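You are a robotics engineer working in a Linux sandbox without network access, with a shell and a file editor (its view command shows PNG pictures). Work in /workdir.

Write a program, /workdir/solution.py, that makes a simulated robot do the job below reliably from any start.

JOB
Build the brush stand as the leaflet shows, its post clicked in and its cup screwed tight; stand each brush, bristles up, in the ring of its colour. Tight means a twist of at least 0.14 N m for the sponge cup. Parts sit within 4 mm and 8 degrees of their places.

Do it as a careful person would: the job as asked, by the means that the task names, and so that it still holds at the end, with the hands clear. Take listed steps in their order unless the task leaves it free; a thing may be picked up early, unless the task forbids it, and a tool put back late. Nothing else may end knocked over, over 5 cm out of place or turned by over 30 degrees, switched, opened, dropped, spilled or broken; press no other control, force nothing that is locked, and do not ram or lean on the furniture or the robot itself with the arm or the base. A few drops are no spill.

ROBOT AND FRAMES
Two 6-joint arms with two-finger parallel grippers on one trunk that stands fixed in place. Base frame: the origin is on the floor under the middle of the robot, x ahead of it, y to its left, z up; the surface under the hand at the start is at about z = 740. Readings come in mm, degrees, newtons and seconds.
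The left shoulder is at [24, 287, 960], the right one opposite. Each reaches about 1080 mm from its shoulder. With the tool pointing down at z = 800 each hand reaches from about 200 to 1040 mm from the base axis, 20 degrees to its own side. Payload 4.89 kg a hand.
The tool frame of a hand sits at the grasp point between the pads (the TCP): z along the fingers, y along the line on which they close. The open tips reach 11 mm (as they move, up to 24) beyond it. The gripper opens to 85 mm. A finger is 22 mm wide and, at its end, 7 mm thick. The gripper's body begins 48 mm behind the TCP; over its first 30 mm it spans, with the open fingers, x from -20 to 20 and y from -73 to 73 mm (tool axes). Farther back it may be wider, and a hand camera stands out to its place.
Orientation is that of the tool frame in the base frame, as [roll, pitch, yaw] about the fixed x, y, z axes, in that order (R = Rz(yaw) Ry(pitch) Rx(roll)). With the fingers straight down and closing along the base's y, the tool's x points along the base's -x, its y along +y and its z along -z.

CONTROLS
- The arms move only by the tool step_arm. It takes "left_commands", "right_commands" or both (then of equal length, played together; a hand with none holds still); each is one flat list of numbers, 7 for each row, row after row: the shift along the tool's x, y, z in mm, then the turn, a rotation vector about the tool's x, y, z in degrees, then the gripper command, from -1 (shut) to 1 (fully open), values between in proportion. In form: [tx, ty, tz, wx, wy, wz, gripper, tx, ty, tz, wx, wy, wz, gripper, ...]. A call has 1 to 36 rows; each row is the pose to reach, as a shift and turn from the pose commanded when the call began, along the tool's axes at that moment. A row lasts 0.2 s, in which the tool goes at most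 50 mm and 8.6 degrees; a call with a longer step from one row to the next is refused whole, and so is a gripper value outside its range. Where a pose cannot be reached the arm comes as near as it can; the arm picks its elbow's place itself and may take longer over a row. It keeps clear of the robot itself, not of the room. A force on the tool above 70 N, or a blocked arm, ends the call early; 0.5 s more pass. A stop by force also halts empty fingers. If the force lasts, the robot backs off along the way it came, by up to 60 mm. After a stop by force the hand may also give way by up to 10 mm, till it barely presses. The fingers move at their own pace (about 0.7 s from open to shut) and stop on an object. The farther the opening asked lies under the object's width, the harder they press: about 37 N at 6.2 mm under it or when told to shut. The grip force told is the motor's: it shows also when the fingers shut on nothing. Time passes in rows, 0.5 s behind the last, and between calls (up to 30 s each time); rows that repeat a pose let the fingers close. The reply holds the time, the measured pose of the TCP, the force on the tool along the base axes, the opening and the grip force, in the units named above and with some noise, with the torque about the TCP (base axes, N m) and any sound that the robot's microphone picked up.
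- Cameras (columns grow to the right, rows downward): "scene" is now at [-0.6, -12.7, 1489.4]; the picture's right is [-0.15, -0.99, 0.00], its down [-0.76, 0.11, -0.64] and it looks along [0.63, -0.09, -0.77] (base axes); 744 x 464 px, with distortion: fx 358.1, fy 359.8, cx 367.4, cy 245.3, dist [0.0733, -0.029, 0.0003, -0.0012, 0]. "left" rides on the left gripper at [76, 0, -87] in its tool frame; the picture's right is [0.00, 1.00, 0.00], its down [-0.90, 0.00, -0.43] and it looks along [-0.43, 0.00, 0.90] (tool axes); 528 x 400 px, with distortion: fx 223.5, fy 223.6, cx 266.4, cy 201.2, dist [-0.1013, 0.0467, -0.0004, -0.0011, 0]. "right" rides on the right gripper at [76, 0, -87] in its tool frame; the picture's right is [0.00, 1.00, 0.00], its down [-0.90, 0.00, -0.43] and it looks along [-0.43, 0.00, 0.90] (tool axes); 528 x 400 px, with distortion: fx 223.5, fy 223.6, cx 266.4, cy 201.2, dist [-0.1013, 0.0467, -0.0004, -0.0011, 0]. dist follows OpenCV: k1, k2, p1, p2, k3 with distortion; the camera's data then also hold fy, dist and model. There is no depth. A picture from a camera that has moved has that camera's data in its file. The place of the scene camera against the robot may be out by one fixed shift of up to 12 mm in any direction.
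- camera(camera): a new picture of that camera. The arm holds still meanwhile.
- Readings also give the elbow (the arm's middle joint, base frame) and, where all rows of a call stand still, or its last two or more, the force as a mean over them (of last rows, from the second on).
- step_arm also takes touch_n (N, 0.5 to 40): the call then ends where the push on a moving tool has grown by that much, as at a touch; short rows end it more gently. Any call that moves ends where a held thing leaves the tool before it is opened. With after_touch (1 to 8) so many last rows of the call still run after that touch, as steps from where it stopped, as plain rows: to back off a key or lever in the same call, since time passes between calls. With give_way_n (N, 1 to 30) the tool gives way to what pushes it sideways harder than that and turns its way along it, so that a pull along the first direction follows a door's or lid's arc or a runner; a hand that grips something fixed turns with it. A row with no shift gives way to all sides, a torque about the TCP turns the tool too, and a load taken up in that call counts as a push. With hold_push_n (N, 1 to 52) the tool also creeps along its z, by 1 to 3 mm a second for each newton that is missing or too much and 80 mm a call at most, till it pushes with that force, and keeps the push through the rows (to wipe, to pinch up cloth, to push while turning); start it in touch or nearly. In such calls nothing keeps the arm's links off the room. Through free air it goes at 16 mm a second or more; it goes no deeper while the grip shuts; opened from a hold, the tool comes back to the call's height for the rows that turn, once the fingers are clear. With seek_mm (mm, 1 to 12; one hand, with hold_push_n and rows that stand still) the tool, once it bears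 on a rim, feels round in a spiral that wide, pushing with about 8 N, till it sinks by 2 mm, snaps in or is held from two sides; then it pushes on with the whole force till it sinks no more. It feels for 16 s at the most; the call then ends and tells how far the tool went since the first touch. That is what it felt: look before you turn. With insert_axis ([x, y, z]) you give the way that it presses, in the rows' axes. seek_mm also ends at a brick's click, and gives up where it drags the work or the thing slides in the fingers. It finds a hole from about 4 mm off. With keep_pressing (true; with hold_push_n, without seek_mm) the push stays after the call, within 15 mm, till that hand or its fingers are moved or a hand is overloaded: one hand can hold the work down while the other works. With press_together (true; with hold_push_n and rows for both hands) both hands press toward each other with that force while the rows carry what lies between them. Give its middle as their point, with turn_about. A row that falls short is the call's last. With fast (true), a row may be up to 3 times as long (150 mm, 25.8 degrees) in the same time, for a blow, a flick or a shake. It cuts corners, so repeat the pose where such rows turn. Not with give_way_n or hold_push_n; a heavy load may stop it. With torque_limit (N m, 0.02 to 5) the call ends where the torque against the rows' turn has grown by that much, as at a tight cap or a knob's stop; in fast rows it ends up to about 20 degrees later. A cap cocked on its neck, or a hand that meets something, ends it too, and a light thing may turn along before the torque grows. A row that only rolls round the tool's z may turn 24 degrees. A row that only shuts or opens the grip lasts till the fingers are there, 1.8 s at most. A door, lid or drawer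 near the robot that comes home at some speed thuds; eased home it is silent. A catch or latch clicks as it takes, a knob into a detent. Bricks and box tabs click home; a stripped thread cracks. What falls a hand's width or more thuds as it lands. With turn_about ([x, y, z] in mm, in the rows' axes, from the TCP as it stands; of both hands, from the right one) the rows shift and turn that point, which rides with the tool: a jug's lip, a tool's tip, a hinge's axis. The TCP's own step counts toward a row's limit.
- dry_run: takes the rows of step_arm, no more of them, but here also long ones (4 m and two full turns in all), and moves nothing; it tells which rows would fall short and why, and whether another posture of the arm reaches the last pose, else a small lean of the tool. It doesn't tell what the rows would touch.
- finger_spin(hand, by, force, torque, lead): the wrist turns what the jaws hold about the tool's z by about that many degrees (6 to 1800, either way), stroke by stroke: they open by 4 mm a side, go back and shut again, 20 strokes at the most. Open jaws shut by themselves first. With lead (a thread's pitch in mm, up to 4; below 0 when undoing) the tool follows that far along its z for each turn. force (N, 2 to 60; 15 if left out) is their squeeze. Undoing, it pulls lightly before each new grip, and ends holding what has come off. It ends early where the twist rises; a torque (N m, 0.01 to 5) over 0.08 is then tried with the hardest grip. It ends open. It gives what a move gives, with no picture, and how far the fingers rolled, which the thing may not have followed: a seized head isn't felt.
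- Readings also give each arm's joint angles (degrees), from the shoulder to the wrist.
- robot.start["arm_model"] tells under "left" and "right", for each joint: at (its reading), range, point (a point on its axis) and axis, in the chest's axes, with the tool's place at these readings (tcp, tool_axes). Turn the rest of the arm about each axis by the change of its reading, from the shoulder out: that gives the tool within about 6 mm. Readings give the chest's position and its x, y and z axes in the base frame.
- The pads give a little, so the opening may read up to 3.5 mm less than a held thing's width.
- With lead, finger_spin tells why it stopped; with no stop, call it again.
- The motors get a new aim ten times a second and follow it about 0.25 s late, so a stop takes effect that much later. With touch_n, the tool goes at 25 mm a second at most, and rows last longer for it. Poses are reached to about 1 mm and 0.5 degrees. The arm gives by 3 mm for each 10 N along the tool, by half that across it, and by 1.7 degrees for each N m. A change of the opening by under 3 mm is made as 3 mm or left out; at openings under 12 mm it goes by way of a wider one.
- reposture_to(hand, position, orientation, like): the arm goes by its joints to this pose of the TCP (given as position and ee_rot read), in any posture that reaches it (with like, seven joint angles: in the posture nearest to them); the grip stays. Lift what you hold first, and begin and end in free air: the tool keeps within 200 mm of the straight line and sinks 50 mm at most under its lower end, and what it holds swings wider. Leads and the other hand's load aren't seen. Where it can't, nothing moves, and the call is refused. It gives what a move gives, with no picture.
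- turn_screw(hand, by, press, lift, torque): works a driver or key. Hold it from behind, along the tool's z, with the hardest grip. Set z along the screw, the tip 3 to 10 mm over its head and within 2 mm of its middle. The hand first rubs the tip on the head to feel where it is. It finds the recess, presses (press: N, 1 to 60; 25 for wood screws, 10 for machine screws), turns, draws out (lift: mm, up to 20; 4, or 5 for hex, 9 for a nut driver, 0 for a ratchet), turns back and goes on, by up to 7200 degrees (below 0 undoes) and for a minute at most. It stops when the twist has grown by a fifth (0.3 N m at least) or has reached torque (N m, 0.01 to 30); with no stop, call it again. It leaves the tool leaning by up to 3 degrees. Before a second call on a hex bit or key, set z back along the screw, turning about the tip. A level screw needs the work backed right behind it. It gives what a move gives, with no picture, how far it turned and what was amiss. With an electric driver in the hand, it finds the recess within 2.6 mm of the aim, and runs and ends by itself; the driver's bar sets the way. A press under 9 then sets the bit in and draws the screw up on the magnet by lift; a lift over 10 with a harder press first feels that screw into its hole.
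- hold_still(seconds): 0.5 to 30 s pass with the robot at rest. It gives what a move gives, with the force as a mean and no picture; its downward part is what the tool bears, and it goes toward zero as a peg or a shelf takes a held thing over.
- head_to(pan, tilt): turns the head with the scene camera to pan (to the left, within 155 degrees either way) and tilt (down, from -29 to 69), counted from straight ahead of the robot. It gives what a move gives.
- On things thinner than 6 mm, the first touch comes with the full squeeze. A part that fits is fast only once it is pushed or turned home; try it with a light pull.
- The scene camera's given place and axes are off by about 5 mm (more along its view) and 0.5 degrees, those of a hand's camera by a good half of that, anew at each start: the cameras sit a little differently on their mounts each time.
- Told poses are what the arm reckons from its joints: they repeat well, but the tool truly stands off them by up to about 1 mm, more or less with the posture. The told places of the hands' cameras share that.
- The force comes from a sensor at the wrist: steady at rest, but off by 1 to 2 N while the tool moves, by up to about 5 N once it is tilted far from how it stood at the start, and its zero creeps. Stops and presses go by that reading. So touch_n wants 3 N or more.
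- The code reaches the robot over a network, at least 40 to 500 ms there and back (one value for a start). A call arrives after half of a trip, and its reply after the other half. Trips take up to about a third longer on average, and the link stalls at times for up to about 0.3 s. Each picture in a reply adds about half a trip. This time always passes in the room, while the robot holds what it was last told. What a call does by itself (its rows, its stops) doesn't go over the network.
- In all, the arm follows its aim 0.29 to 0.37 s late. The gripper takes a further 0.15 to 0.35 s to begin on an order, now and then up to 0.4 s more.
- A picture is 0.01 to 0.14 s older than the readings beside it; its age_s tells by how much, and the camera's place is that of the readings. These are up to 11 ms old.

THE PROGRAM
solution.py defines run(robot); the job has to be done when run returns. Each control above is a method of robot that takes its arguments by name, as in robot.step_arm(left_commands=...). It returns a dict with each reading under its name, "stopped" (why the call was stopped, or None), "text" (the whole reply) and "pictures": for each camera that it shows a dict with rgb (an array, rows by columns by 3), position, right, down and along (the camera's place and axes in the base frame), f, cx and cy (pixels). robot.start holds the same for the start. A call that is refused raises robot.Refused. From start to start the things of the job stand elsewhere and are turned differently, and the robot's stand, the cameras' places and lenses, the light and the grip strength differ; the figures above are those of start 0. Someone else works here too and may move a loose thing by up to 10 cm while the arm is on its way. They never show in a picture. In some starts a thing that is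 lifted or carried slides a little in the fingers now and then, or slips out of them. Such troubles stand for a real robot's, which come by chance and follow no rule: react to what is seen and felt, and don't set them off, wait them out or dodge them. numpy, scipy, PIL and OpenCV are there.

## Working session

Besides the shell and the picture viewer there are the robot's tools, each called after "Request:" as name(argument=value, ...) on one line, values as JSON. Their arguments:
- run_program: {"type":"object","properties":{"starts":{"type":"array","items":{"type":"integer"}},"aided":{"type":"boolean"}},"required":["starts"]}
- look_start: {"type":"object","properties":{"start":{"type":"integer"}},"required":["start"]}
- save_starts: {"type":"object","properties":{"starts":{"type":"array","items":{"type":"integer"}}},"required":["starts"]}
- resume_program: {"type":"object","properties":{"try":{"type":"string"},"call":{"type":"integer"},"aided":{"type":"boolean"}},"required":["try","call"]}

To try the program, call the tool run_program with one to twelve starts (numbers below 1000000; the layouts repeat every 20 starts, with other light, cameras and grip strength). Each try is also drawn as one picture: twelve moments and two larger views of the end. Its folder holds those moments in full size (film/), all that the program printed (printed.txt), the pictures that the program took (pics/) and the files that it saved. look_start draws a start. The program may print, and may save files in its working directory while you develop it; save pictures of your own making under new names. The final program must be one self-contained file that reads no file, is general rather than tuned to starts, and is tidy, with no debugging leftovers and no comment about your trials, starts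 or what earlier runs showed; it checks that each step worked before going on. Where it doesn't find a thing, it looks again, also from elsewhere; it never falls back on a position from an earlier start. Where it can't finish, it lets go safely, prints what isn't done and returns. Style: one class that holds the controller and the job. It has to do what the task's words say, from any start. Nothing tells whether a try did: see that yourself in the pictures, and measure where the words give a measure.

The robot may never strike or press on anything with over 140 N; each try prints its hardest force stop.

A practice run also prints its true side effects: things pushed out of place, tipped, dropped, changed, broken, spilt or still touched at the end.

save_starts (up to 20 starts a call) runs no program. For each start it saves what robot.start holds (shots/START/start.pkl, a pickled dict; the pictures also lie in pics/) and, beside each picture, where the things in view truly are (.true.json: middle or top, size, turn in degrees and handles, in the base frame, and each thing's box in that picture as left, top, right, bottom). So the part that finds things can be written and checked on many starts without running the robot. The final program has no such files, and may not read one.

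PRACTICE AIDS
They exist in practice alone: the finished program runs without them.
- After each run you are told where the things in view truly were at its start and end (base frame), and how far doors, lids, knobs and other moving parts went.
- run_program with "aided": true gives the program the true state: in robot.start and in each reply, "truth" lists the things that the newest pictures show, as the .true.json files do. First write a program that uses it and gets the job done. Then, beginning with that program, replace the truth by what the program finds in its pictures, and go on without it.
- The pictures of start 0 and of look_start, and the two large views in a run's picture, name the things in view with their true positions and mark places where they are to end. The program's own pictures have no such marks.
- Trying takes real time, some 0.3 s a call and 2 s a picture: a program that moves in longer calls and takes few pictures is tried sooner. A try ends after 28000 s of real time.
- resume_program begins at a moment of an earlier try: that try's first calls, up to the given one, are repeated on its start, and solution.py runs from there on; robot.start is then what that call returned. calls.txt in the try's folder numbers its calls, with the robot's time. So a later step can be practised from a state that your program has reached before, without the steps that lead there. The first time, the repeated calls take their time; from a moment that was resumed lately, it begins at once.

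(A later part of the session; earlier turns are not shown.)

Request:
run_program(starts=[220,233,235,252,254,256,257,259], aided=true)

```text
start 220: the program ran to its end; ended at 1256 s after 758 calls; force stops 0; side effects: none; picture: runs/036_start220/film.png
truly, at the start (base frame, mm): black sleeve middle [475.0, 265.0, 774.0], turned -143.0 degrees; guide disc middle [630.0, 183.0, 766.0], turned -90.0 degrees; gold sleeve middle [521.0, 113.0, 776.0], turned -90.0 degrees; blending egg middle [463.0, 113.0, 783.0], turned -90.0 degrees; pink powder brush middle [650.0, -292.0, 832.0], turned -86.0 degrees; teal crease brush middle [496.0, -242.0, 820.0], turned -86.0 degrees; red blush brush middle [571.0, -237.0, 828.0], turned -86.0 degrees; yellow shadow brush middle [504.0, -362.0, 818.0], turned -86.0 degrees; purple buffing brush middle [579.0, -357.0, 826.0], turned -86.0 degrees; green brow brush middle [575.0, -297.0, 816.0], turned -86.0 degrees; blue contour brush middle [654.0, -352.0, 828.0], turned -86.0 degrees; orange smudge brush middle [500.0, -302.0, 816.0], turned -86.0 degrees; white highlight brush middle [645.0, -232.0, 830.0], turned -86.0 degrees; gold post middle [525.0, 261.0, 805.0], turned -90.0 degrees; sponge cup middle [495.0, 178.0, 769.0], turned -90.0 degrees; brush block middle [574.0, -297.0, 758.0], turned -86.0 degrees
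truly, at the end (base frame, mm): guide disc middle [576.0, -50.0, 808.0], turned -90.0 degrees; gold sleeve middle [571.0, -50.0, 838.0], turned -91.0 degrees; blending egg middle [571.0, -49.0, 905.0], turned -91.0 degrees; pink powder brush middle [514.0, -29.0, 832.0], turned -41.0 degrees; teal crease brush middle [542.0, 3.0, 820.0], turned -87.0 degrees; red blush brush middle [581.0, 10.0, 828.0], turned -40.0 degrees; yellow shadow brush middle [618.0, -12.0, 818.0], turned 151.0 degrees; purple buffing brush middle [632.0, -49.0, 826.0], turned -57.0 degrees; green brow brush middle [617.0, -87.0, 816.0], turned -41.0 degrees; blue contour brush middle [583.0, -108.0, 828.0], turned 3.0 degrees; orange smudge brush middle [541.0, -103.0, 816.0], turned 12.0 degrees; white highlight brush middle [516.0, -69.0, 830.0], turned 1.0 degrees; sponge cup middle [571.0, -50.0, 872.0], turned -131.0 degrees; purple pyjama shorts middle [610.0, -911.0, 773.0], its own corners (two of the hem, then the upper outer ends) [[559.0, -902.0, 741.0], [566.0, -1022.0, 741.0], [674.0, -1034.0, 745.0], [700.0, -885.0, 743.0]], the middle of its top edge [629.0, -989.0, 741.0], 18% lying open; brush block middle [574.0, -297.0, 758.0], turned -86.0 degrees; parts board middle [578.0, 183.0, 748.0], turned -90.0 degrees
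Trouble: the post left the fingers.
Trouble: the orange left the fingers.
The stand is built and every brush stands in its ring.
real 780 cpu 83

start 233: the program ran to its end; ended at 1159 s after 754 calls; force stops 0; side effects: none; picture: runs/036_start233/film.png
truly, at the start (base frame, mm): black sleeve middle [483.0, 326.0, 754.0], turned 32.0 degrees; guide disc middle [678.0, 173.0, 766.0], turned -95.0 degrees; gold sleeve middle [564.0, 112.0, 776.0], turned -95.0 degrees; blending egg middle [506.0, 117.0, 783.0], turned -95.0 degrees; pink powder brush middle [668.0, -282.0, 832.0], turned -83.0 degrees; teal crease brush middle [512.0, -240.0, 820.0], turned -83.0 degrees; red blush brush middle [586.0, -232.0, 828.0], turned -83.0 degrees; yellow shadow brush middle [526.0, -360.0, 818.0], turned -83.0 degrees; purple buffing brush middle [600.0, -351.0, 826.0], turned -83.0 degrees; green brow brush middle [593.0, -291.0, 816.0], turned -83.0 degrees; blue contour brush middle [675.0, -342.0, 828.0], turned -83.0 degrees; orange smudge brush middle [519.0, -300.0, 816.0], turned -83.0 degrees; white highlight brush middle [661.0, -223.0, 830.0], turned -83.0 degrees; gold post middle [580.0, 259.0, 805.0], turned -95.0 degrees; sponge cup middle [543.0, 179.0, 769.0], turned -95.0 degrees; parts board middle [626.0, 177.0, 748.0], turned -95.0 degrees
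truly, at the end (base frame, mm): guide disc middle [625.0, -49.0, 808.0], turned -90.0 degrees; gold sleeve middle [621.0, -49.0, 838.0], turned -95.0 degrees; blending egg middle [621.0, -49.0, 905.0], turned -110.0 degrees; pink powder brush middle [565.0, -28.0, 832.0], turned -38.0 degrees; teal crease brush middle [591.0, 3.0, 820.0], turned -75.0 degrees; red blush brush middle [632.0, 10.0, 828.0], turned -30.0 degrees; yellow shadow brush middle [668.0, -10.0, 818.0], turned 171.0 degrees; purple buffing brush middle [682.0, -50.0, 826.0], turned -61.0 degrees; green brow brush middle [667.0, -88.0, 816.0], turned -39.0 degrees; blue contour brush middle [632.0, -108.0, 828.0], turned 2.0 degrees; orange smudge brush middle [592.0, -101.0, 816.0], turned 14.0 degrees; white highlight brush middle [565.0, -70.0, 830.0], turned -2.0 degrees; sponge cup middle [622.0, -50.0, 872.0], turned -133.0 degrees; purple pyjama shorts middle [660.0, -911.0, 773.0], its own corners (two of the hem, then the upper outer ends) [[609.0, -903.0, 741.0], [615.0, -1022.0, 741.0], [724.0, -1035.0, 745.0], [749.0, -885.0, 743.0]], the middle of its top edge [678.0, -990.0, 741.0], 18% lying open; brush block middle [593.0, -291.0, 758.0], turned -83.0 degrees; parts board middle [626.0, 177.0, 748.0], turned -95.0 degrees
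Trouble: the post left the fingers.
Trouble: the teal left the fingers.
The stand is built and every brush stands in its ring.
real 745 cpu 85

start 235: the program ran to its end; ended at 1501 s after 1014 calls; force stops 0; side effects: none; picture: runs/036_start235/film.png
truly, at the start (base frame, mm): black sleeve middle [493.0, 282.0, 774.0], turned 111.0 degrees; guide disc middle [637.0, 208.0, 766.0], turned -87.0 degrees; gold sleeve middle [532.0, 132.0, 776.0], turned -87.0 degrees; blending egg middle [409.0, 137.0, 761.0], turned -79.0 degrees; pink powder brush middle [623.0, -277.0, 832.0], turned -88.0 degrees; teal crease brush middle [472.0, -221.0, 820.0], turned -88.0 degrees; red blush brush middle [547.0, -219.0, 828.0], turned -88.0 degrees; yellow shadow brush middle [475.0, -341.0, 818.0], turned -88.0 degrees; purple buffing brush middle [550.0, -339.0, 826.0], turned -88.0 degrees; green brow brush middle [548.0, -279.0, 816.0], turned -88.0 degrees; blue contour brush middle [625.0, -337.0, 828.0], turned -88.0 degrees; orange smudge brush middle [473.0, -281.0, 816.0], turned -88.0 degrees; white highlight brush middle [621.0, -217.0, 830.0], turned -88.0 degrees; gold post middle [528.0, 280.0, 805.0], turned -87.0 degrees; sponge cup middle [458.0, 202.0, 769.0], turned 93.0 degrees; brush block middle [548.0, -279.0, 758.0], turned -88.0 degrees
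truly, at the end (base frame, mm): guide disc middle [576.0, -50.0, 808.0], turned -90.0 degrees; gold sleeve middle [572.0, -50.0, 838.0], turned -103.0 degrees; blending egg middle [572.0, -51.0, 905.0], turned 72.0 degrees; pink powder brush middle [515.0, -30.0, 832.0], turned -44.0 degrees; teal crease brush middle [542.0, 2.0, 820.0], turned -89.0 degrees; red blush brush middle [582.0, 9.0, 828.0], turned -42.0 degrees; yellow shadow brush middle [618.0, -12.0, 818.0], turned 151.0 degrees; purple buffing brush middle [632.0, -49.0, 826.0], turned -59.0 degrees; green brow brush middle [618.0, -88.0, 816.0], turned -44.0 degrees; blue contour brush middle [582.0, -108.0, 828.0], turned 1.0 degrees; orange smudge brush middle [542.0, -101.0, 816.0], turned 47.0 degrees; white highlight brush middle [515.0, -70.0, 830.0], turned 0.0 degrees; sponge cup middle [572.0, -50.0, 872.0], turned 76.0 degrees; purple pyjama shorts middle [610.0, -911.0, 773.0], its own corners (two of the hem, then the upper outer ends) [[559.0, -903.0, 741.0], [565.0, -1022.0, 741.0], [674.0, -1035.0, 745.0], [699.0, -885.0, 743.0]], the middle of its top edge [628.0, -990.0, 741.0], 18% lying open; parts board middle [585.0, 205.0, 748.0], turned -87.0 degrees; brush block middle [548.0, -279.0, 758.0], turned -88.0 degrees
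Trouble: the post left the fingers.
Trouble: the black sleeve is not where it was.
Trouble: the disc left the fingers.
Trouble: the left hand was held up.
Trouble: the disc left the fingers.
Trouble: the orange left the fingers.
The stand is built and every brush stands in its ring.
real 909 cpu 110

start 252: the program ran to its end; ended at 1324 s after 760 calls; force stops 0; side effects: none; picture: runs/036_start252/film.png
truly, at the start (base frame, mm): black sleeve middle [457.0, 255.0, 774.0], turned -85.0 degrees; guide disc middle [628.0, 184.0, 766.0], turned -90.0 degrees; gold sleeve middle [519.0, 114.0, 776.0], turned -90.0 degrees; blending egg middle [461.0, 115.0, 783.0], turned -90.0 degrees; pink powder brush middle [616.0, -292.0, 832.0], turned -93.0 degrees; teal crease brush middle [470.0, -224.0, 820.0], turned -93.0 degrees; red blush brush middle [545.0, -228.0, 828.0], turned -93.0 degrees; yellow shadow brush middle [463.0, -344.0, 818.0], turned -93.0 degrees; purple buffing brush middle [538.0, -348.0, 826.0], turned -93.0 degrees; green brow brush middle [541.0, -288.0, 816.0], turned -93.0 degrees; blue contour brush middle [613.0, -352.0, 828.0], turned -93.0 degrees; orange smudge brush middle [466.0, -284.0, 816.0], turned -93.0 degrees; white highlight brush middle [619.0, -232.0, 830.0], turned -93.0 degrees; gold post middle [524.0, 262.0, 805.0], turned -90.0 degrees; sponge cup middle [493.0, 180.0, 769.0], turned -90.0 degrees; brush block middle [541.0, -288.0, 758.0], turned -93.0 degrees
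truly, at the end (base frame, mm): guide disc middle [576.0, -50.0, 808.0], turned -90.0 degrees; gold sleeve middle [571.0, -50.0, 838.0], turned -91.0 degrees; blending egg middle [571.0, -51.0, 904.0], turned -105.0 degrees; pink powder brush middle [515.0, -29.0, 832.0], turned -78.0 degrees; teal crease brush middle [541.0, 2.0, 820.0], turned -108.0 degrees; red blush brush middle [581.0, 9.0, 828.0], turned -47.0 degrees; yellow shadow brush middle [618.0, -12.0, 818.0], turned 133.0 degrees; purple buffing brush middle [632.0, -49.0, 826.0], turned -49.0 degrees; green brow brush middle [617.0, -89.0, 816.0], turned -58.0 degrees; blue contour brush middle [581.0, -109.0, 828.0], turned -2.0 degrees; orange smudge brush middle [541.0, -102.0, 816.0], turned 14.0 degrees; white highlight brush middle [515.0, -70.0, 830.0], turned 0.0 degrees; sponge cup middle [572.0, -50.0, 872.0], turned 78.0 degrees; purple pyjama shorts middle [610.0, -911.0, 773.0], its own corners (two of the hem, then the upper outer ends) [[559.0, -903.0, 741.0], [565.0, -1022.0, 741.0], [674.0, -1035.0, 745.0], [699.0, -885.0, 743.0]], the middle of its top edge [628.0, -990.0, 741.0], 18% lying open; brush block middle [541.0, -288.0, 758.0], turned -93.0 degrees; parts board middle [576.0, 184.0, 748.0], turned -90.0 degrees
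Trouble: the post left the fingers.
Trouble: the black sleeve is not where it was.
Trouble: the teal left the fingers.
The stand is built and every brush stands in its ring.
real 798 cpu 78

start 254: the program ran to its end; ended at 1220 s after 789 calls; force stops 0; side effects: none; picture: runs/036_start254/film.png
truly, at the start (base frame, mm): black sleeve middle [374.0, 385.0, 774.0], turned 72.0 degrees; guide disc middle [526.0, 283.0, 766.0], turned -102.0 degrees; gold sleeve middle [405.0, 237.0, 776.0], turned -102.0 degrees; blending egg middle [348.0, 248.0, 783.0], turned -102.0 degrees; pink powder brush middle [554.0, -193.0, 832.0], turned -93.0 degrees; teal crease brush middle [407.0, -125.0, 820.0], turned -93.0 degrees; red blush brush middle [482.0, -129.0, 828.0], turned -93.0 degrees; yellow shadow brush middle [402.0, -245.0, 818.0], turned -93.0 degrees; purple buffing brush middle [476.0, -249.0, 826.0], turned -93.0 degrees; green brow brush middle [479.0, -189.0, 816.0], turned -93.0 degrees; blue contour brush middle [551.0, -252.0, 828.0], turned -93.0 degrees; orange smudge brush middle [404.0, -185.0, 816.0], turned -93.0 degrees; white highlight brush middle [557.0, -133.0, 830.0], turned -93.0 degrees; gold post middle [439.0, 381.0, 805.0], turned -102.0 degrees; sponge cup middle [393.0, 305.0, 769.0], turned -102.0 degrees; parts board middle [475.0, 294.0, 748.0], turned -102.0 degrees
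truly, at the end (base frame, mm): guide disc middle [476.0, 49.0, 808.0], turned -90.0 degrees; gold sleeve middle [473.0, 49.0, 838.0], turned -102.0 degrees; blending egg middle [472.0, 50.0, 905.0], turned -117.0 degrees; pink powder brush middle [416.0, 69.0, 832.0], turned -63.0 degrees; teal crease brush middle [442.0, 101.0, 820.0], turned -78.0 degrees; red blush brush middle [483.0, 109.0, 828.0], turned -33.0 degrees; yellow shadow brush middle [519.0, 88.0, 818.0], turned 116.0 degrees; purple buffing brush middle [533.0, 49.0, 826.0], turned -48.0 degrees; green brow brush middle [519.0, 10.0, 816.0], turned -33.0 degrees; blue contour brush middle [483.0, -10.0, 828.0], turned -1.0 degrees; orange smudge brush middle [442.0, -4.0, 816.0], turned 14.0 degrees; white highlight brush middle [416.0, 28.0, 830.0], turned 22.0 degrees; sponge cup middle [472.0, 49.0, 872.0], turned -142.0 degrees; purple pyjama shorts middle [510.0, -811.0, 773.0], its own corners (two of the hem, then the upper outer ends) [[459.0, -803.0, 741.0], [465.0, -922.0, 741.0], [574.0, -935.0, 745.0], [599.0, -785.0, 743.0]], the middle of its top edge [528.0, -890.0, 741.0], 18% lying open; parts board middle [475.0, 294.0, 748.0], turned -102.0 degrees; brush block middle [479.0, -189.0, 758.0], turned -93.0 degrees
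Trouble: the post left the fingers.
Trouble: the white left the fingers.
The stand is built and every brush stands in its ring.
real 768 cpu 85

start 256: the program ran to its end; ended at 2603 s after 5391 calls; force stops 0; side effects: none; picture: runs/036_start256/film.png
truly, at the start (base frame, mm): black sleeve middle [455.0, 187.0, 774.0], turned 174.0 degrees; guide disc middle [628.0, 121.0, 766.0], turned -86.0 degrees; gold sleeve middle [525.0, 43.0, 776.0], turned -86.0 degrees; blending egg middle [467.0, 39.0, 783.0], turned -86.0 degrees; pink powder brush middle [638.0, -392.0, 832.0], turned -94.0 degrees; teal crease brush middle [493.0, -321.0, 820.0], turned -94.0 degrees; red blush brush middle [568.0, -327.0, 828.0], turned -94.0 degrees; yellow shadow brush middle [484.0, -441.0, 818.0], turned -94.0 degrees; purple buffing brush middle [559.0, -446.0, 826.0], turned -94.0 degrees; green brow brush middle [563.0, -387.0, 816.0], turned -94.0 degrees; blue contour brush middle [633.0, -452.0, 828.0], turned -94.0 degrees; orange smudge brush middle [488.0, -381.0, 816.0], turned -94.0 degrees; white highlight brush middle [642.0, -332.0, 830.0], turned -94.0 degrees; gold post middle [518.0, 191.0, 805.0], turned -86.0 degrees; sponge cup middle [494.0, 106.0, 769.0], turned -86.0 degrees; parts board middle [576.0, 117.0, 748.0], turned -86.0 degrees
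truly, at the end (base frame, mm): guide disc middle [576.0, -150.0, 808.0], turned -90.0 degrees; gold sleeve middle [571.0, -150.0, 838.0], turned -101.0 degrees; blending egg middle [570.0, -150.0, 905.0], turned -100.0 degrees; pink powder brush middle [515.0, -129.0, 832.0], turned -94.0 degrees; teal crease brush middle [542.0, -97.0, 820.0], turned -84.0 degrees; red blush brush middle [581.0, -90.0, 828.0], turned -49.0 degrees; yellow shadow brush middle [618.0, -110.0, 818.0], turned 159.0 degrees; purple buffing brush middle [632.0, -149.0, 826.0], turned -60.0 degrees; green brow brush middle [618.0, -188.0, 816.0], turned 28.0 degrees; blue contour brush middle [615.0, -282.0, 748.0], turned -95.0 degrees; orange smudge brush middle [542.0, -201.0, 816.0], turned 41.0 degrees; white highlight brush middle [515.0, -169.0, 830.0], turned -15.0 degrees; sponge cup middle [572.0, -150.0, 872.0], turned -143.0 degrees; brush block middle [563.0, -387.0, 758.0], turned -94.0 degrees; marble foot middle [576.0, -150.0, 751.0], turned -90.0 degrees; brush stand leaflet middle [846.0, -150.0, 873.0], turned -90.0 degrees
Trouble: the post left the fingers.
Trouble: the blue left the fingers.
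Trouble: there is no free way to take the blue.
Trouble: there is no free way to take the blue.
Trouble: there is no free way to take the blue.
Trouble: there is no free way to take the blue.
Trouble: there is no free way to take the blue.
Trouble: there is no free way to take the blue.
Trouble: there is no free way to take the blue.
Trouble: there is no free way to take the blue.
Trouble: there is no free way to take the blue.
Trouble: there is no free way to take the blue.
Trouble: there is no free way to take the blue.
Trouble: there is no free way to take the blue.
Trouble: there is no free way to take the blue.
Trouble: there is no free way to take the blue.
Trouble: there is no free way to take the blue.
Trouble: there is no free way to take the blue.
Trouble: there is no free way to take the blue.
END time 14
real 2316 cpu 606

start 257: the program ran to its end; ended at 1380 s after 872 calls; force stops 0; side effects: none; picture: runs/036_start257/film.png
truly, at the start (base frame, mm): black sleeve middle [416.0, 207.0, 774.0], turned 176.0 degrees; guide disc middle [528.0, 290.0, 766.0], turned -90.0 degrees; gold sleeve middle [406.0, 272.0, 776.0], turned -67.0 degrees; blending egg middle [295.0, 208.0, 758.0], turned 75.0 degrees; pink powder brush middle [553.0, -171.0, 832.0], turned -85.0 degrees; teal crease brush middle [398.0, -123.0, 820.0], turned -85.0 degrees; red blush brush middle [473.0, -117.0, 828.0], turned -85.0 degrees; yellow shadow brush middle [408.0, -243.0, 818.0], turned -85.0 degrees; purple buffing brush middle [483.0, -237.0, 826.0], turned -85.0 degrees; green brow brush middle [478.0, -177.0, 816.0], turned -85.0 degrees; blue contour brush middle [558.0, -231.0, 828.0], turned -85.0 degrees; orange smudge brush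 middle [403.0, -183.0, 816.0], turned -85.0 degrees; white highlight brush middle [548.0, -111.0, 830.0], turned -85.0 degrees; gold post middle [423.0, 368.0, 805.0], turned -90.0 degrees; sponge cup middle [342.0, 388.0, 769.0], turned 108.0 degrees; parts board middle [476.0, 290.0, 748.0], turned -90.0 degrees
truly, at the end (base frame, mm): guide disc middle [476.0, 49.0, 808.0], turned -90.0 degrees; gold sleeve middle [472.0, 49.0, 838.0], turned -103.0 degrees; blending egg middle [473.0, 49.0, 905.0], turned -20.0 degrees; pink powder brush middle [415.0, 70.0, 832.0], turned -25.0 degrees; teal crease brush middle [442.0, 102.0, 820.0], turned -89.0 degrees; red blush brush middle [481.0, 109.0, 828.0], turned 170.0 degrees; yellow shadow brush middle [517.0, 88.0, 818.0], turned -93.0 degrees; purple buffing brush middle [532.0, 50.0, 826.0], turned -57.0 degrees; green brow brush middle [517.0, 11.0, 816.0], turned -25.0 degrees; blue contour brush middle [482.0, -9.0, 828.0], turned 1.0 degrees; orange smudge brush middle [441.0, -3.0, 816.0], turned 14.0 degrees; white highlight brush middle [415.0, 29.0, 830.0], turned -11.0 degrees; sponge cup middle [472.0, 50.0, 872.0], turned 71.0 degrees; purple pyjama shorts middle [510.0, -811.0, 773.0], its own corners (two of the hem, then the upper outer ends) [[459.0, -803.0, 741.0], [465.0, -922.0, 741.0], [574.0, -935.0, 745.0], [599.0, -785.0, 743.0]], the middle of its top edge [528.0, -890.0, 741.0], 18% lying open; parts board middle [476.0, 290.0, 748.0], turned -90.0 degrees; brush block middle [478.0, -177.0, 758.0], turned -85.0 degrees
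Trouble: the post left the fingers.
Trouble: the yellow left the fingers.
The stand is built and every brush stands in its ring.
real 853 cpu 112

start 259: the program ran to its end; ended at 1164 s after 750 calls; force stops 0; side effects: none; picture: runs/036_start259/film.png
truly, at the start (base frame, mm): black sleeve middle [466.0, 280.0, 774.0], turned -164.0 degrees; guide disc middle [640.0, 186.0, 766.0], turned -92.0 degrees; gold sleeve middle [529.0, 119.0, 776.0], turned -92.0 degrees; blending egg middle [471.0, 121.0, 783.0], turned -92.0 degrees; pink powder brush middle [638.0, -285.0, 832.0], turned -87.0 degrees; teal crease brush middle [485.0, -233.0, 820.0], turned -87.0 degrees; red blush brush middle [560.0, -229.0, 828.0], turned -87.0 degrees; yellow shadow brush middle [491.0, -353.0, 818.0], turned -87.0 degrees; purple buffing brush middle [566.0, -349.0, 826.0], turned -87.0 degrees; green brow brush middle [563.0, -289.0, 816.0], turned -87.0 degrees; blue contour brush middle [641.0, -345.0, 828.0], turned -87.0 degrees; orange smudge brush middle [488.0, -293.0, 816.0], turned -87.0 degrees; white highlight brush middle [635.0, -225.0, 830.0], turned -87.0 degrees; gold post middle [537.0, 267.0, 805.0], turned -92.0 degrees; sponge cup middle [449.0, 185.0, 769.0], turned -36.0 degrees; parts board middle [588.0, 188.0, 748.0], turned -92.0 degrees
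truly, at the end (base frame, mm): guide disc middle [576.0, -48.0, 808.0], turned -89.0 degrees; gold sleeve middle [571.0, -47.0, 838.0], turned -104.0 degrees; blending egg middle [572.0, -47.0, 905.0], turned -107.0 degrees; pink powder brush middle [516.0, -28.0, 832.0], turned -42.0 degrees; teal crease brush middle [541.0, 4.0, 820.0], turned -87.0 degrees; red blush brush middle [581.0, 11.0, 828.0], turned -39.0 degrees; yellow shadow brush middle [618.0, -8.0, 818.0], turned 153.0 degrees; purple buffing brush middle [632.0, -47.0, 826.0], turned -57.0 degrees; green brow brush middle [617.0, -86.0, 816.0], turned -85.0 degrees; blue contour brush middle [583.0, -107.0, 828.0], turned 3.0 degrees; orange smudge brush middle [543.0, -100.0, 816.0], turned 34.0 degrees; white highlight brush middle [515.0, -69.0, 830.0], turned 1.0 degrees; sponge cup middle [571.0, -48.0, 872.0], turned -47.0 degrees; purple pyjama shorts middle [610.0, -911.0, 773.0], its own corners (two of the hem, then the upper outer ends) [[559.0, -902.0, 741.0], [566.0, -1022.0, 741.0], [674.0, -1034.0, 745.0], [700.0, -885.0, 743.0]], the middle of its top edge [629.0, -989.0, 741.0], 18% lying open; brush block middle [563.0, -290.0, 758.0], turned -87.0 degrees; parts board middle [588.0, 188.0, 748.0], turned -92.0 degrees
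Trouble: the post left the fingers.
Trouble: the black sleeve is not where it was.
Trouble: the green left the fingers.
The stand is built and every brush stands in its ring.
real 744 cpu 79
```

```bash
cd /workdir; cp -r src src_036; grep -n -v '^ *[0-9.]* *\. ' runs/036_start256/log.txt | sed -n '/DROP blue/,$p' | cut -c1-190 | head -64; grep -n 'held up' -B14 runs/036_start235/log.txt | cut -c1-210 | head -40
```

```text
1305: 966.8    DROP blue tip at [ 621.6 -377.1  854.5]
1307: 968.5   ! insert RuntimeError('the blue left the fingers')
1308: 968.5  ! install RuntimeError('the blue left the fingers')
1309: 968.5  > recover right blue False
1315: 977.7   > find_stand left
1319: 984.1    * view 129 left
1322: 988.4    * view 130 left
1323: 988.4    > locate disc ['foot', 'post', 'black sleeve', 'gold sleeve', 'cup', 'egg', 'purple', 'green', 'yellow', 'red', 'teal', 'pink', 'white', 'orange']
1324: 988.4    < locate  cpu 0.9 
1325:            disc [ 574.2 -150.3  808. ] yaw 0.1 tilt 0.0 | err [-1.8 -0.3  0. ] yaw 0.0 tilt 0 
1326:            foot [ 574.2 -150.3  751. ] yaw 0.1 tilt 0.0 | err [-1.8 -0.3  0. ] yaw 0.0 tilt 0 
1327:            post [ 570.2 -150.3  806.5] yaw 0.1 tilt 0.0 | err [-1.8 -0.3 -0.5] yaw 0.0 tilt 0 
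1328:            black sleeve [ 570.2 -150.3  780. ] yaw 0.1 tilt 0.0 | err [-0.8 -0.3  0. ] yaw 243.0 tilt 0 
1329:            gold sleeve [ 570.2 -150.3  838. ] yaw 0.1 tilt 0.0 | err [-0.8 -0.3  0. ] yaw -11.0 tilt 0 
1330:            cup [ 570.2 -150.3  872. ] yaw 0.1 tilt 0.0 | err [-1.8 -0.3 -0. ] yaw -53.0 tilt 0 
1331:            egg [ 570.2 -150.3  904. ] yaw 0.1 tilt 0.0 | err [ 0.2 -0.3 -1. ] yaw -10.0 tilt 0 
1332:            purple [ 630.2 -150.2  825.5] yaw 0.1 tilt 0.0 | err [-1.8 -1.2 -0.5] yaw 30.0 tilt 0 
1333:            green [ 616.2 -188.8  815.5] yaw 0.1 tilt 0.0 | err [-1.8 -0.8 -0.5] yaw 118.0 tilt 0 
1334:            yellow [ 616.1 -111.6  818. ] yaw 0.1 tilt 0.0 | err [-1.9 -1.6  0. ] yaw 249.0 tilt 0 
1335:            red [580.5 -91.2 827.5] yaw 0.1 tilt 0.0 | err [-0.5 -1.2 -0.5] yaw 41.0 tilt 0 
1336:            teal [540.1 -98.3 820.5] yaw 0.1 tilt 0.0 | err [-1.9 -1.3  0.5] yaw 6.0 tilt 0 
1337:            pink [ 513.7 -129.8  832.5] yaw 0.1 tilt 0.0 | err [-1.3 -0.8  0.5] yaw -4.0 tilt 0 
1338:            white [ 513.8 -170.9  829.5] yaw 0.1 tilt 0.0 | err [-1.2 -1.9 -0.5] yaw 75.0 tilt 0 
1339:            orange [ 540.2 -202.3  815.5] yaw 0.1 tilt 0.0 | err [-1.8 -1.3 -0.5] yaw 131.0 tilt 0
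1340: 988.4   < find_stand  cpu 1.1 
1341:            foot [ 574.2 -150.3  751. ] yaw 0.1 tilt 0.0 | err [-1.8 -0.3  0. ] yaw 0.0 tilt 0 
1342:            disc [ 574.2 -150.3  808. ] yaw 0.1 tilt 0.0 | err [-1.8 -0.3  0. ] yaw 0.0 tilt 0
1346: 995.5   > find_brushes right
1350:1001.7    * view 131 right
1352:1004.6    * view 132 right
1355:1008.5    * view 133 right
1356:1008.5    > locate block
1357:1008.5    < locate  cpu 0.1 block [ 563.1 -387.5  758. ] yaw -4.4 tilt 0.0 | err [ 0.1 -0.5  0. ] yaw -4.0 tilt 0
1358:1008.5   < find_brushes  cpu 0.3 block [ 563.1 -387.5  758. ] yaw -4.4 tilt 0.0 | err [ 0.1 -0.5  0. ] yaw -4.0 tilt 0
1359:1008.5   * view 134 right
1360:1008.5   > unseen right ['blue']
1363:1012.2    * view 135 right
1365:1014.6    * view 136 right
1368:1019.0    * view 137 right
1369:1019.0     score [('blue', -0.13)]
1370:1019.0   < unseen ['blue'] cpu 0.3
1371:1019.0   > find right blue
1375:1025.1    * view 138 right
1377:1027.0    * view 139 right
1379:1029.3    * view 140 right
1382:1032.5    * view 141 right
1383:1032.5    > sightings blue
1384:1032.5       [(0.99, [614, -282, 746], 90), (0.99, [614, -282, 746], 90), (0.99, [614, -282, 746], 90), (0.55, [593, -290, 782], 91), (0.54, [632, -285, 750], 82), (0.45, [607, -287, 77
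1385:1032.5    > study right blue
1388:1039.2     * view 142 right
1390:1041.5     * view 143 right
1392:1044.6     * view 144 right
1393:1044.6     > pin_down blue
1394:1044.6      > sightings blue
1395:1044.6         [(0.94, [613, -282, 747], 90), (0.93, [613, -282, 747], 90), (0.93, [613, -282, 746], 90), (0.93, [613, -282, 747], 89), (0.91, [613, -282, 747], 89)]
1396:1044.6     < pin_down True cpu 2.6 blue [ 613.1 -281.7  747.9] yaw 174.5 tilt 88.3 | err [-1.9  0.3 -0.1] yaw -5.0 tilt 89
1397:1044.6    < study True cpu 2.8 blue [ 613.1 -281.7  747.9] yaw 174.5 tilt 88.3 | err [-1.9  0.3 -0.1] yaw -5.0 tilt 89
1398:1044.6   < find True cpu 6.1 blue [ 613.1 -281.7  747.9] yaw 174.5 tilt 88.3 | err [-1.9  0.3 -0.1] yaw -5.0 tilt 89
1399:1044.6  < recover  cpu 7.9 blue [ 613.1 -281.7  747.9] yaw 174.5 tilt 88.3 | err [-1.9  0.3 -0.1] yaw -5.0 tilt 89
1400:1044.6  > install right blue
1401:1044.6   > fetch right blue
1402:1044.6    > study right blue
1405:1050.8     * view 145 right
1407:1053.1     * view 146 right
567- 492.4     . step l [632.7 209.5 817.2] [-22.1   0.1  -0.1] F [-0.3 -0.5 -0.1] g 56.4 0.0 {'touch_n': 5}  
568- 492.4     * view 75 left
569- 492.4     > measure disc
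570- 492.4     < measure True cpu 0.1 disc [636.4 209.3 766. ] yaw 7.7 tilt 0.0 | err [-1.6 -1.7  0. ] yaw 8.0 tilt 0
571- 495.2     . step l [632.9 209.3 787.5] [-22.1   0.1  -0.1] F [-0.3 -0.3  0. ] g 56.4 0.0 {'touch_n': 5}  
572- 495.2     * view 76 left
573- 495.2     > measure disc
574- 495.2     < measure True cpu 0.2 disc [636.6 209.4 766. ] yaw 7.7 tilt 0.0 | err [-1.4 -1.6  0. ] yaw 8.0 tilt 0
575- 497.4     . step l [632.8 209.2 787.6] [-22.1   0.1  -0.1] F [-1.1 -0.6  2. ] g 31.6 26.6   
576- 497.4    < take  cpu 1.1
577- 499.4    . step l [632.8 209.3 804.1] [-22.1   0.1  -0.1] F [-0.3 -0.8 -1.9] g 31.6 26.8 {'touch_n': 6}  
578- 499.4   < fetch  cpu 3.1
579- 499.4   > insert left disc
580- 501.3    . step l [632.6 209.1 924.7] [-22.1  -0.   -0.2] F [-0.5 -0.8 -0.3] g 21.2 0.1  stopped in row 5 (left hand): the held thing left the tool; the commanded pose is now the measured one ['heard: thud
581: 501.3   ! insert RuntimeError('the left hand was held up')
582: 501.3  ! install RuntimeError('the left hand was held up')
```

View /workdir/runs/036_start256/film.png

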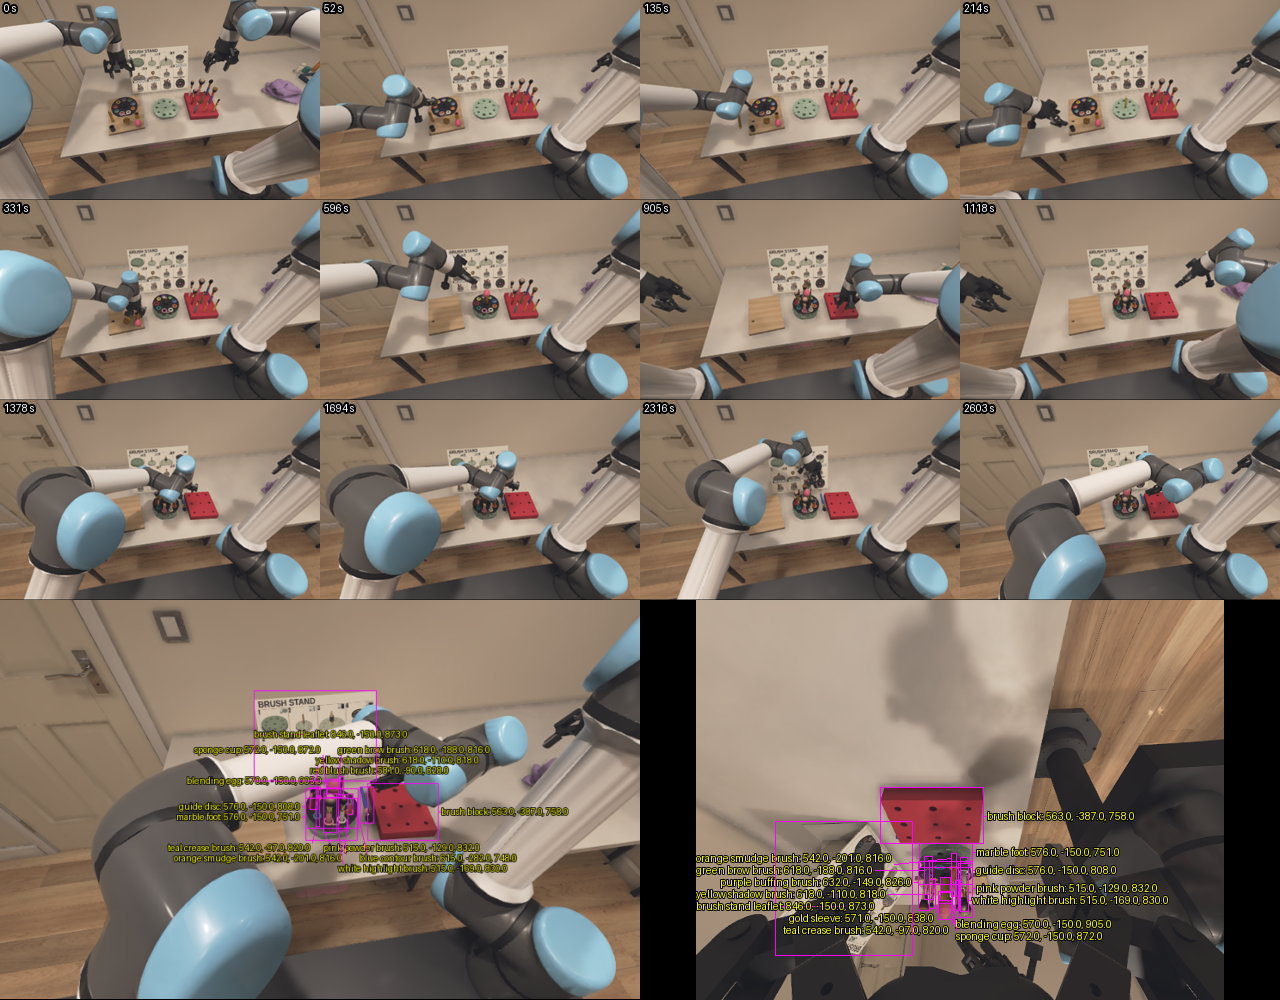

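```bash
cd /workdir && ls && cat build.sh && wc -l src/*
```

```text
__pycache__
build.sh
dev
pics
runs
shots
solution.py
src
src_020
src_025
src_026
src_028
src_036
start0
#!/bin/bash
cd /workdir
cat src/a_head.py src/b_see.py src/c_class.py > solution.py
if [ -n "$1" ]; then cat dev/wrap.py >> solution.py; fi
if [ -n "$2" ]; then cat dev/$2.py >> solution.py; fi
python3 -m py_compile solution.py && wc -l solution.py
  478 src/a_head.py
  489 src/b_see.py
  888 src/c_class.py
 1855 total
```

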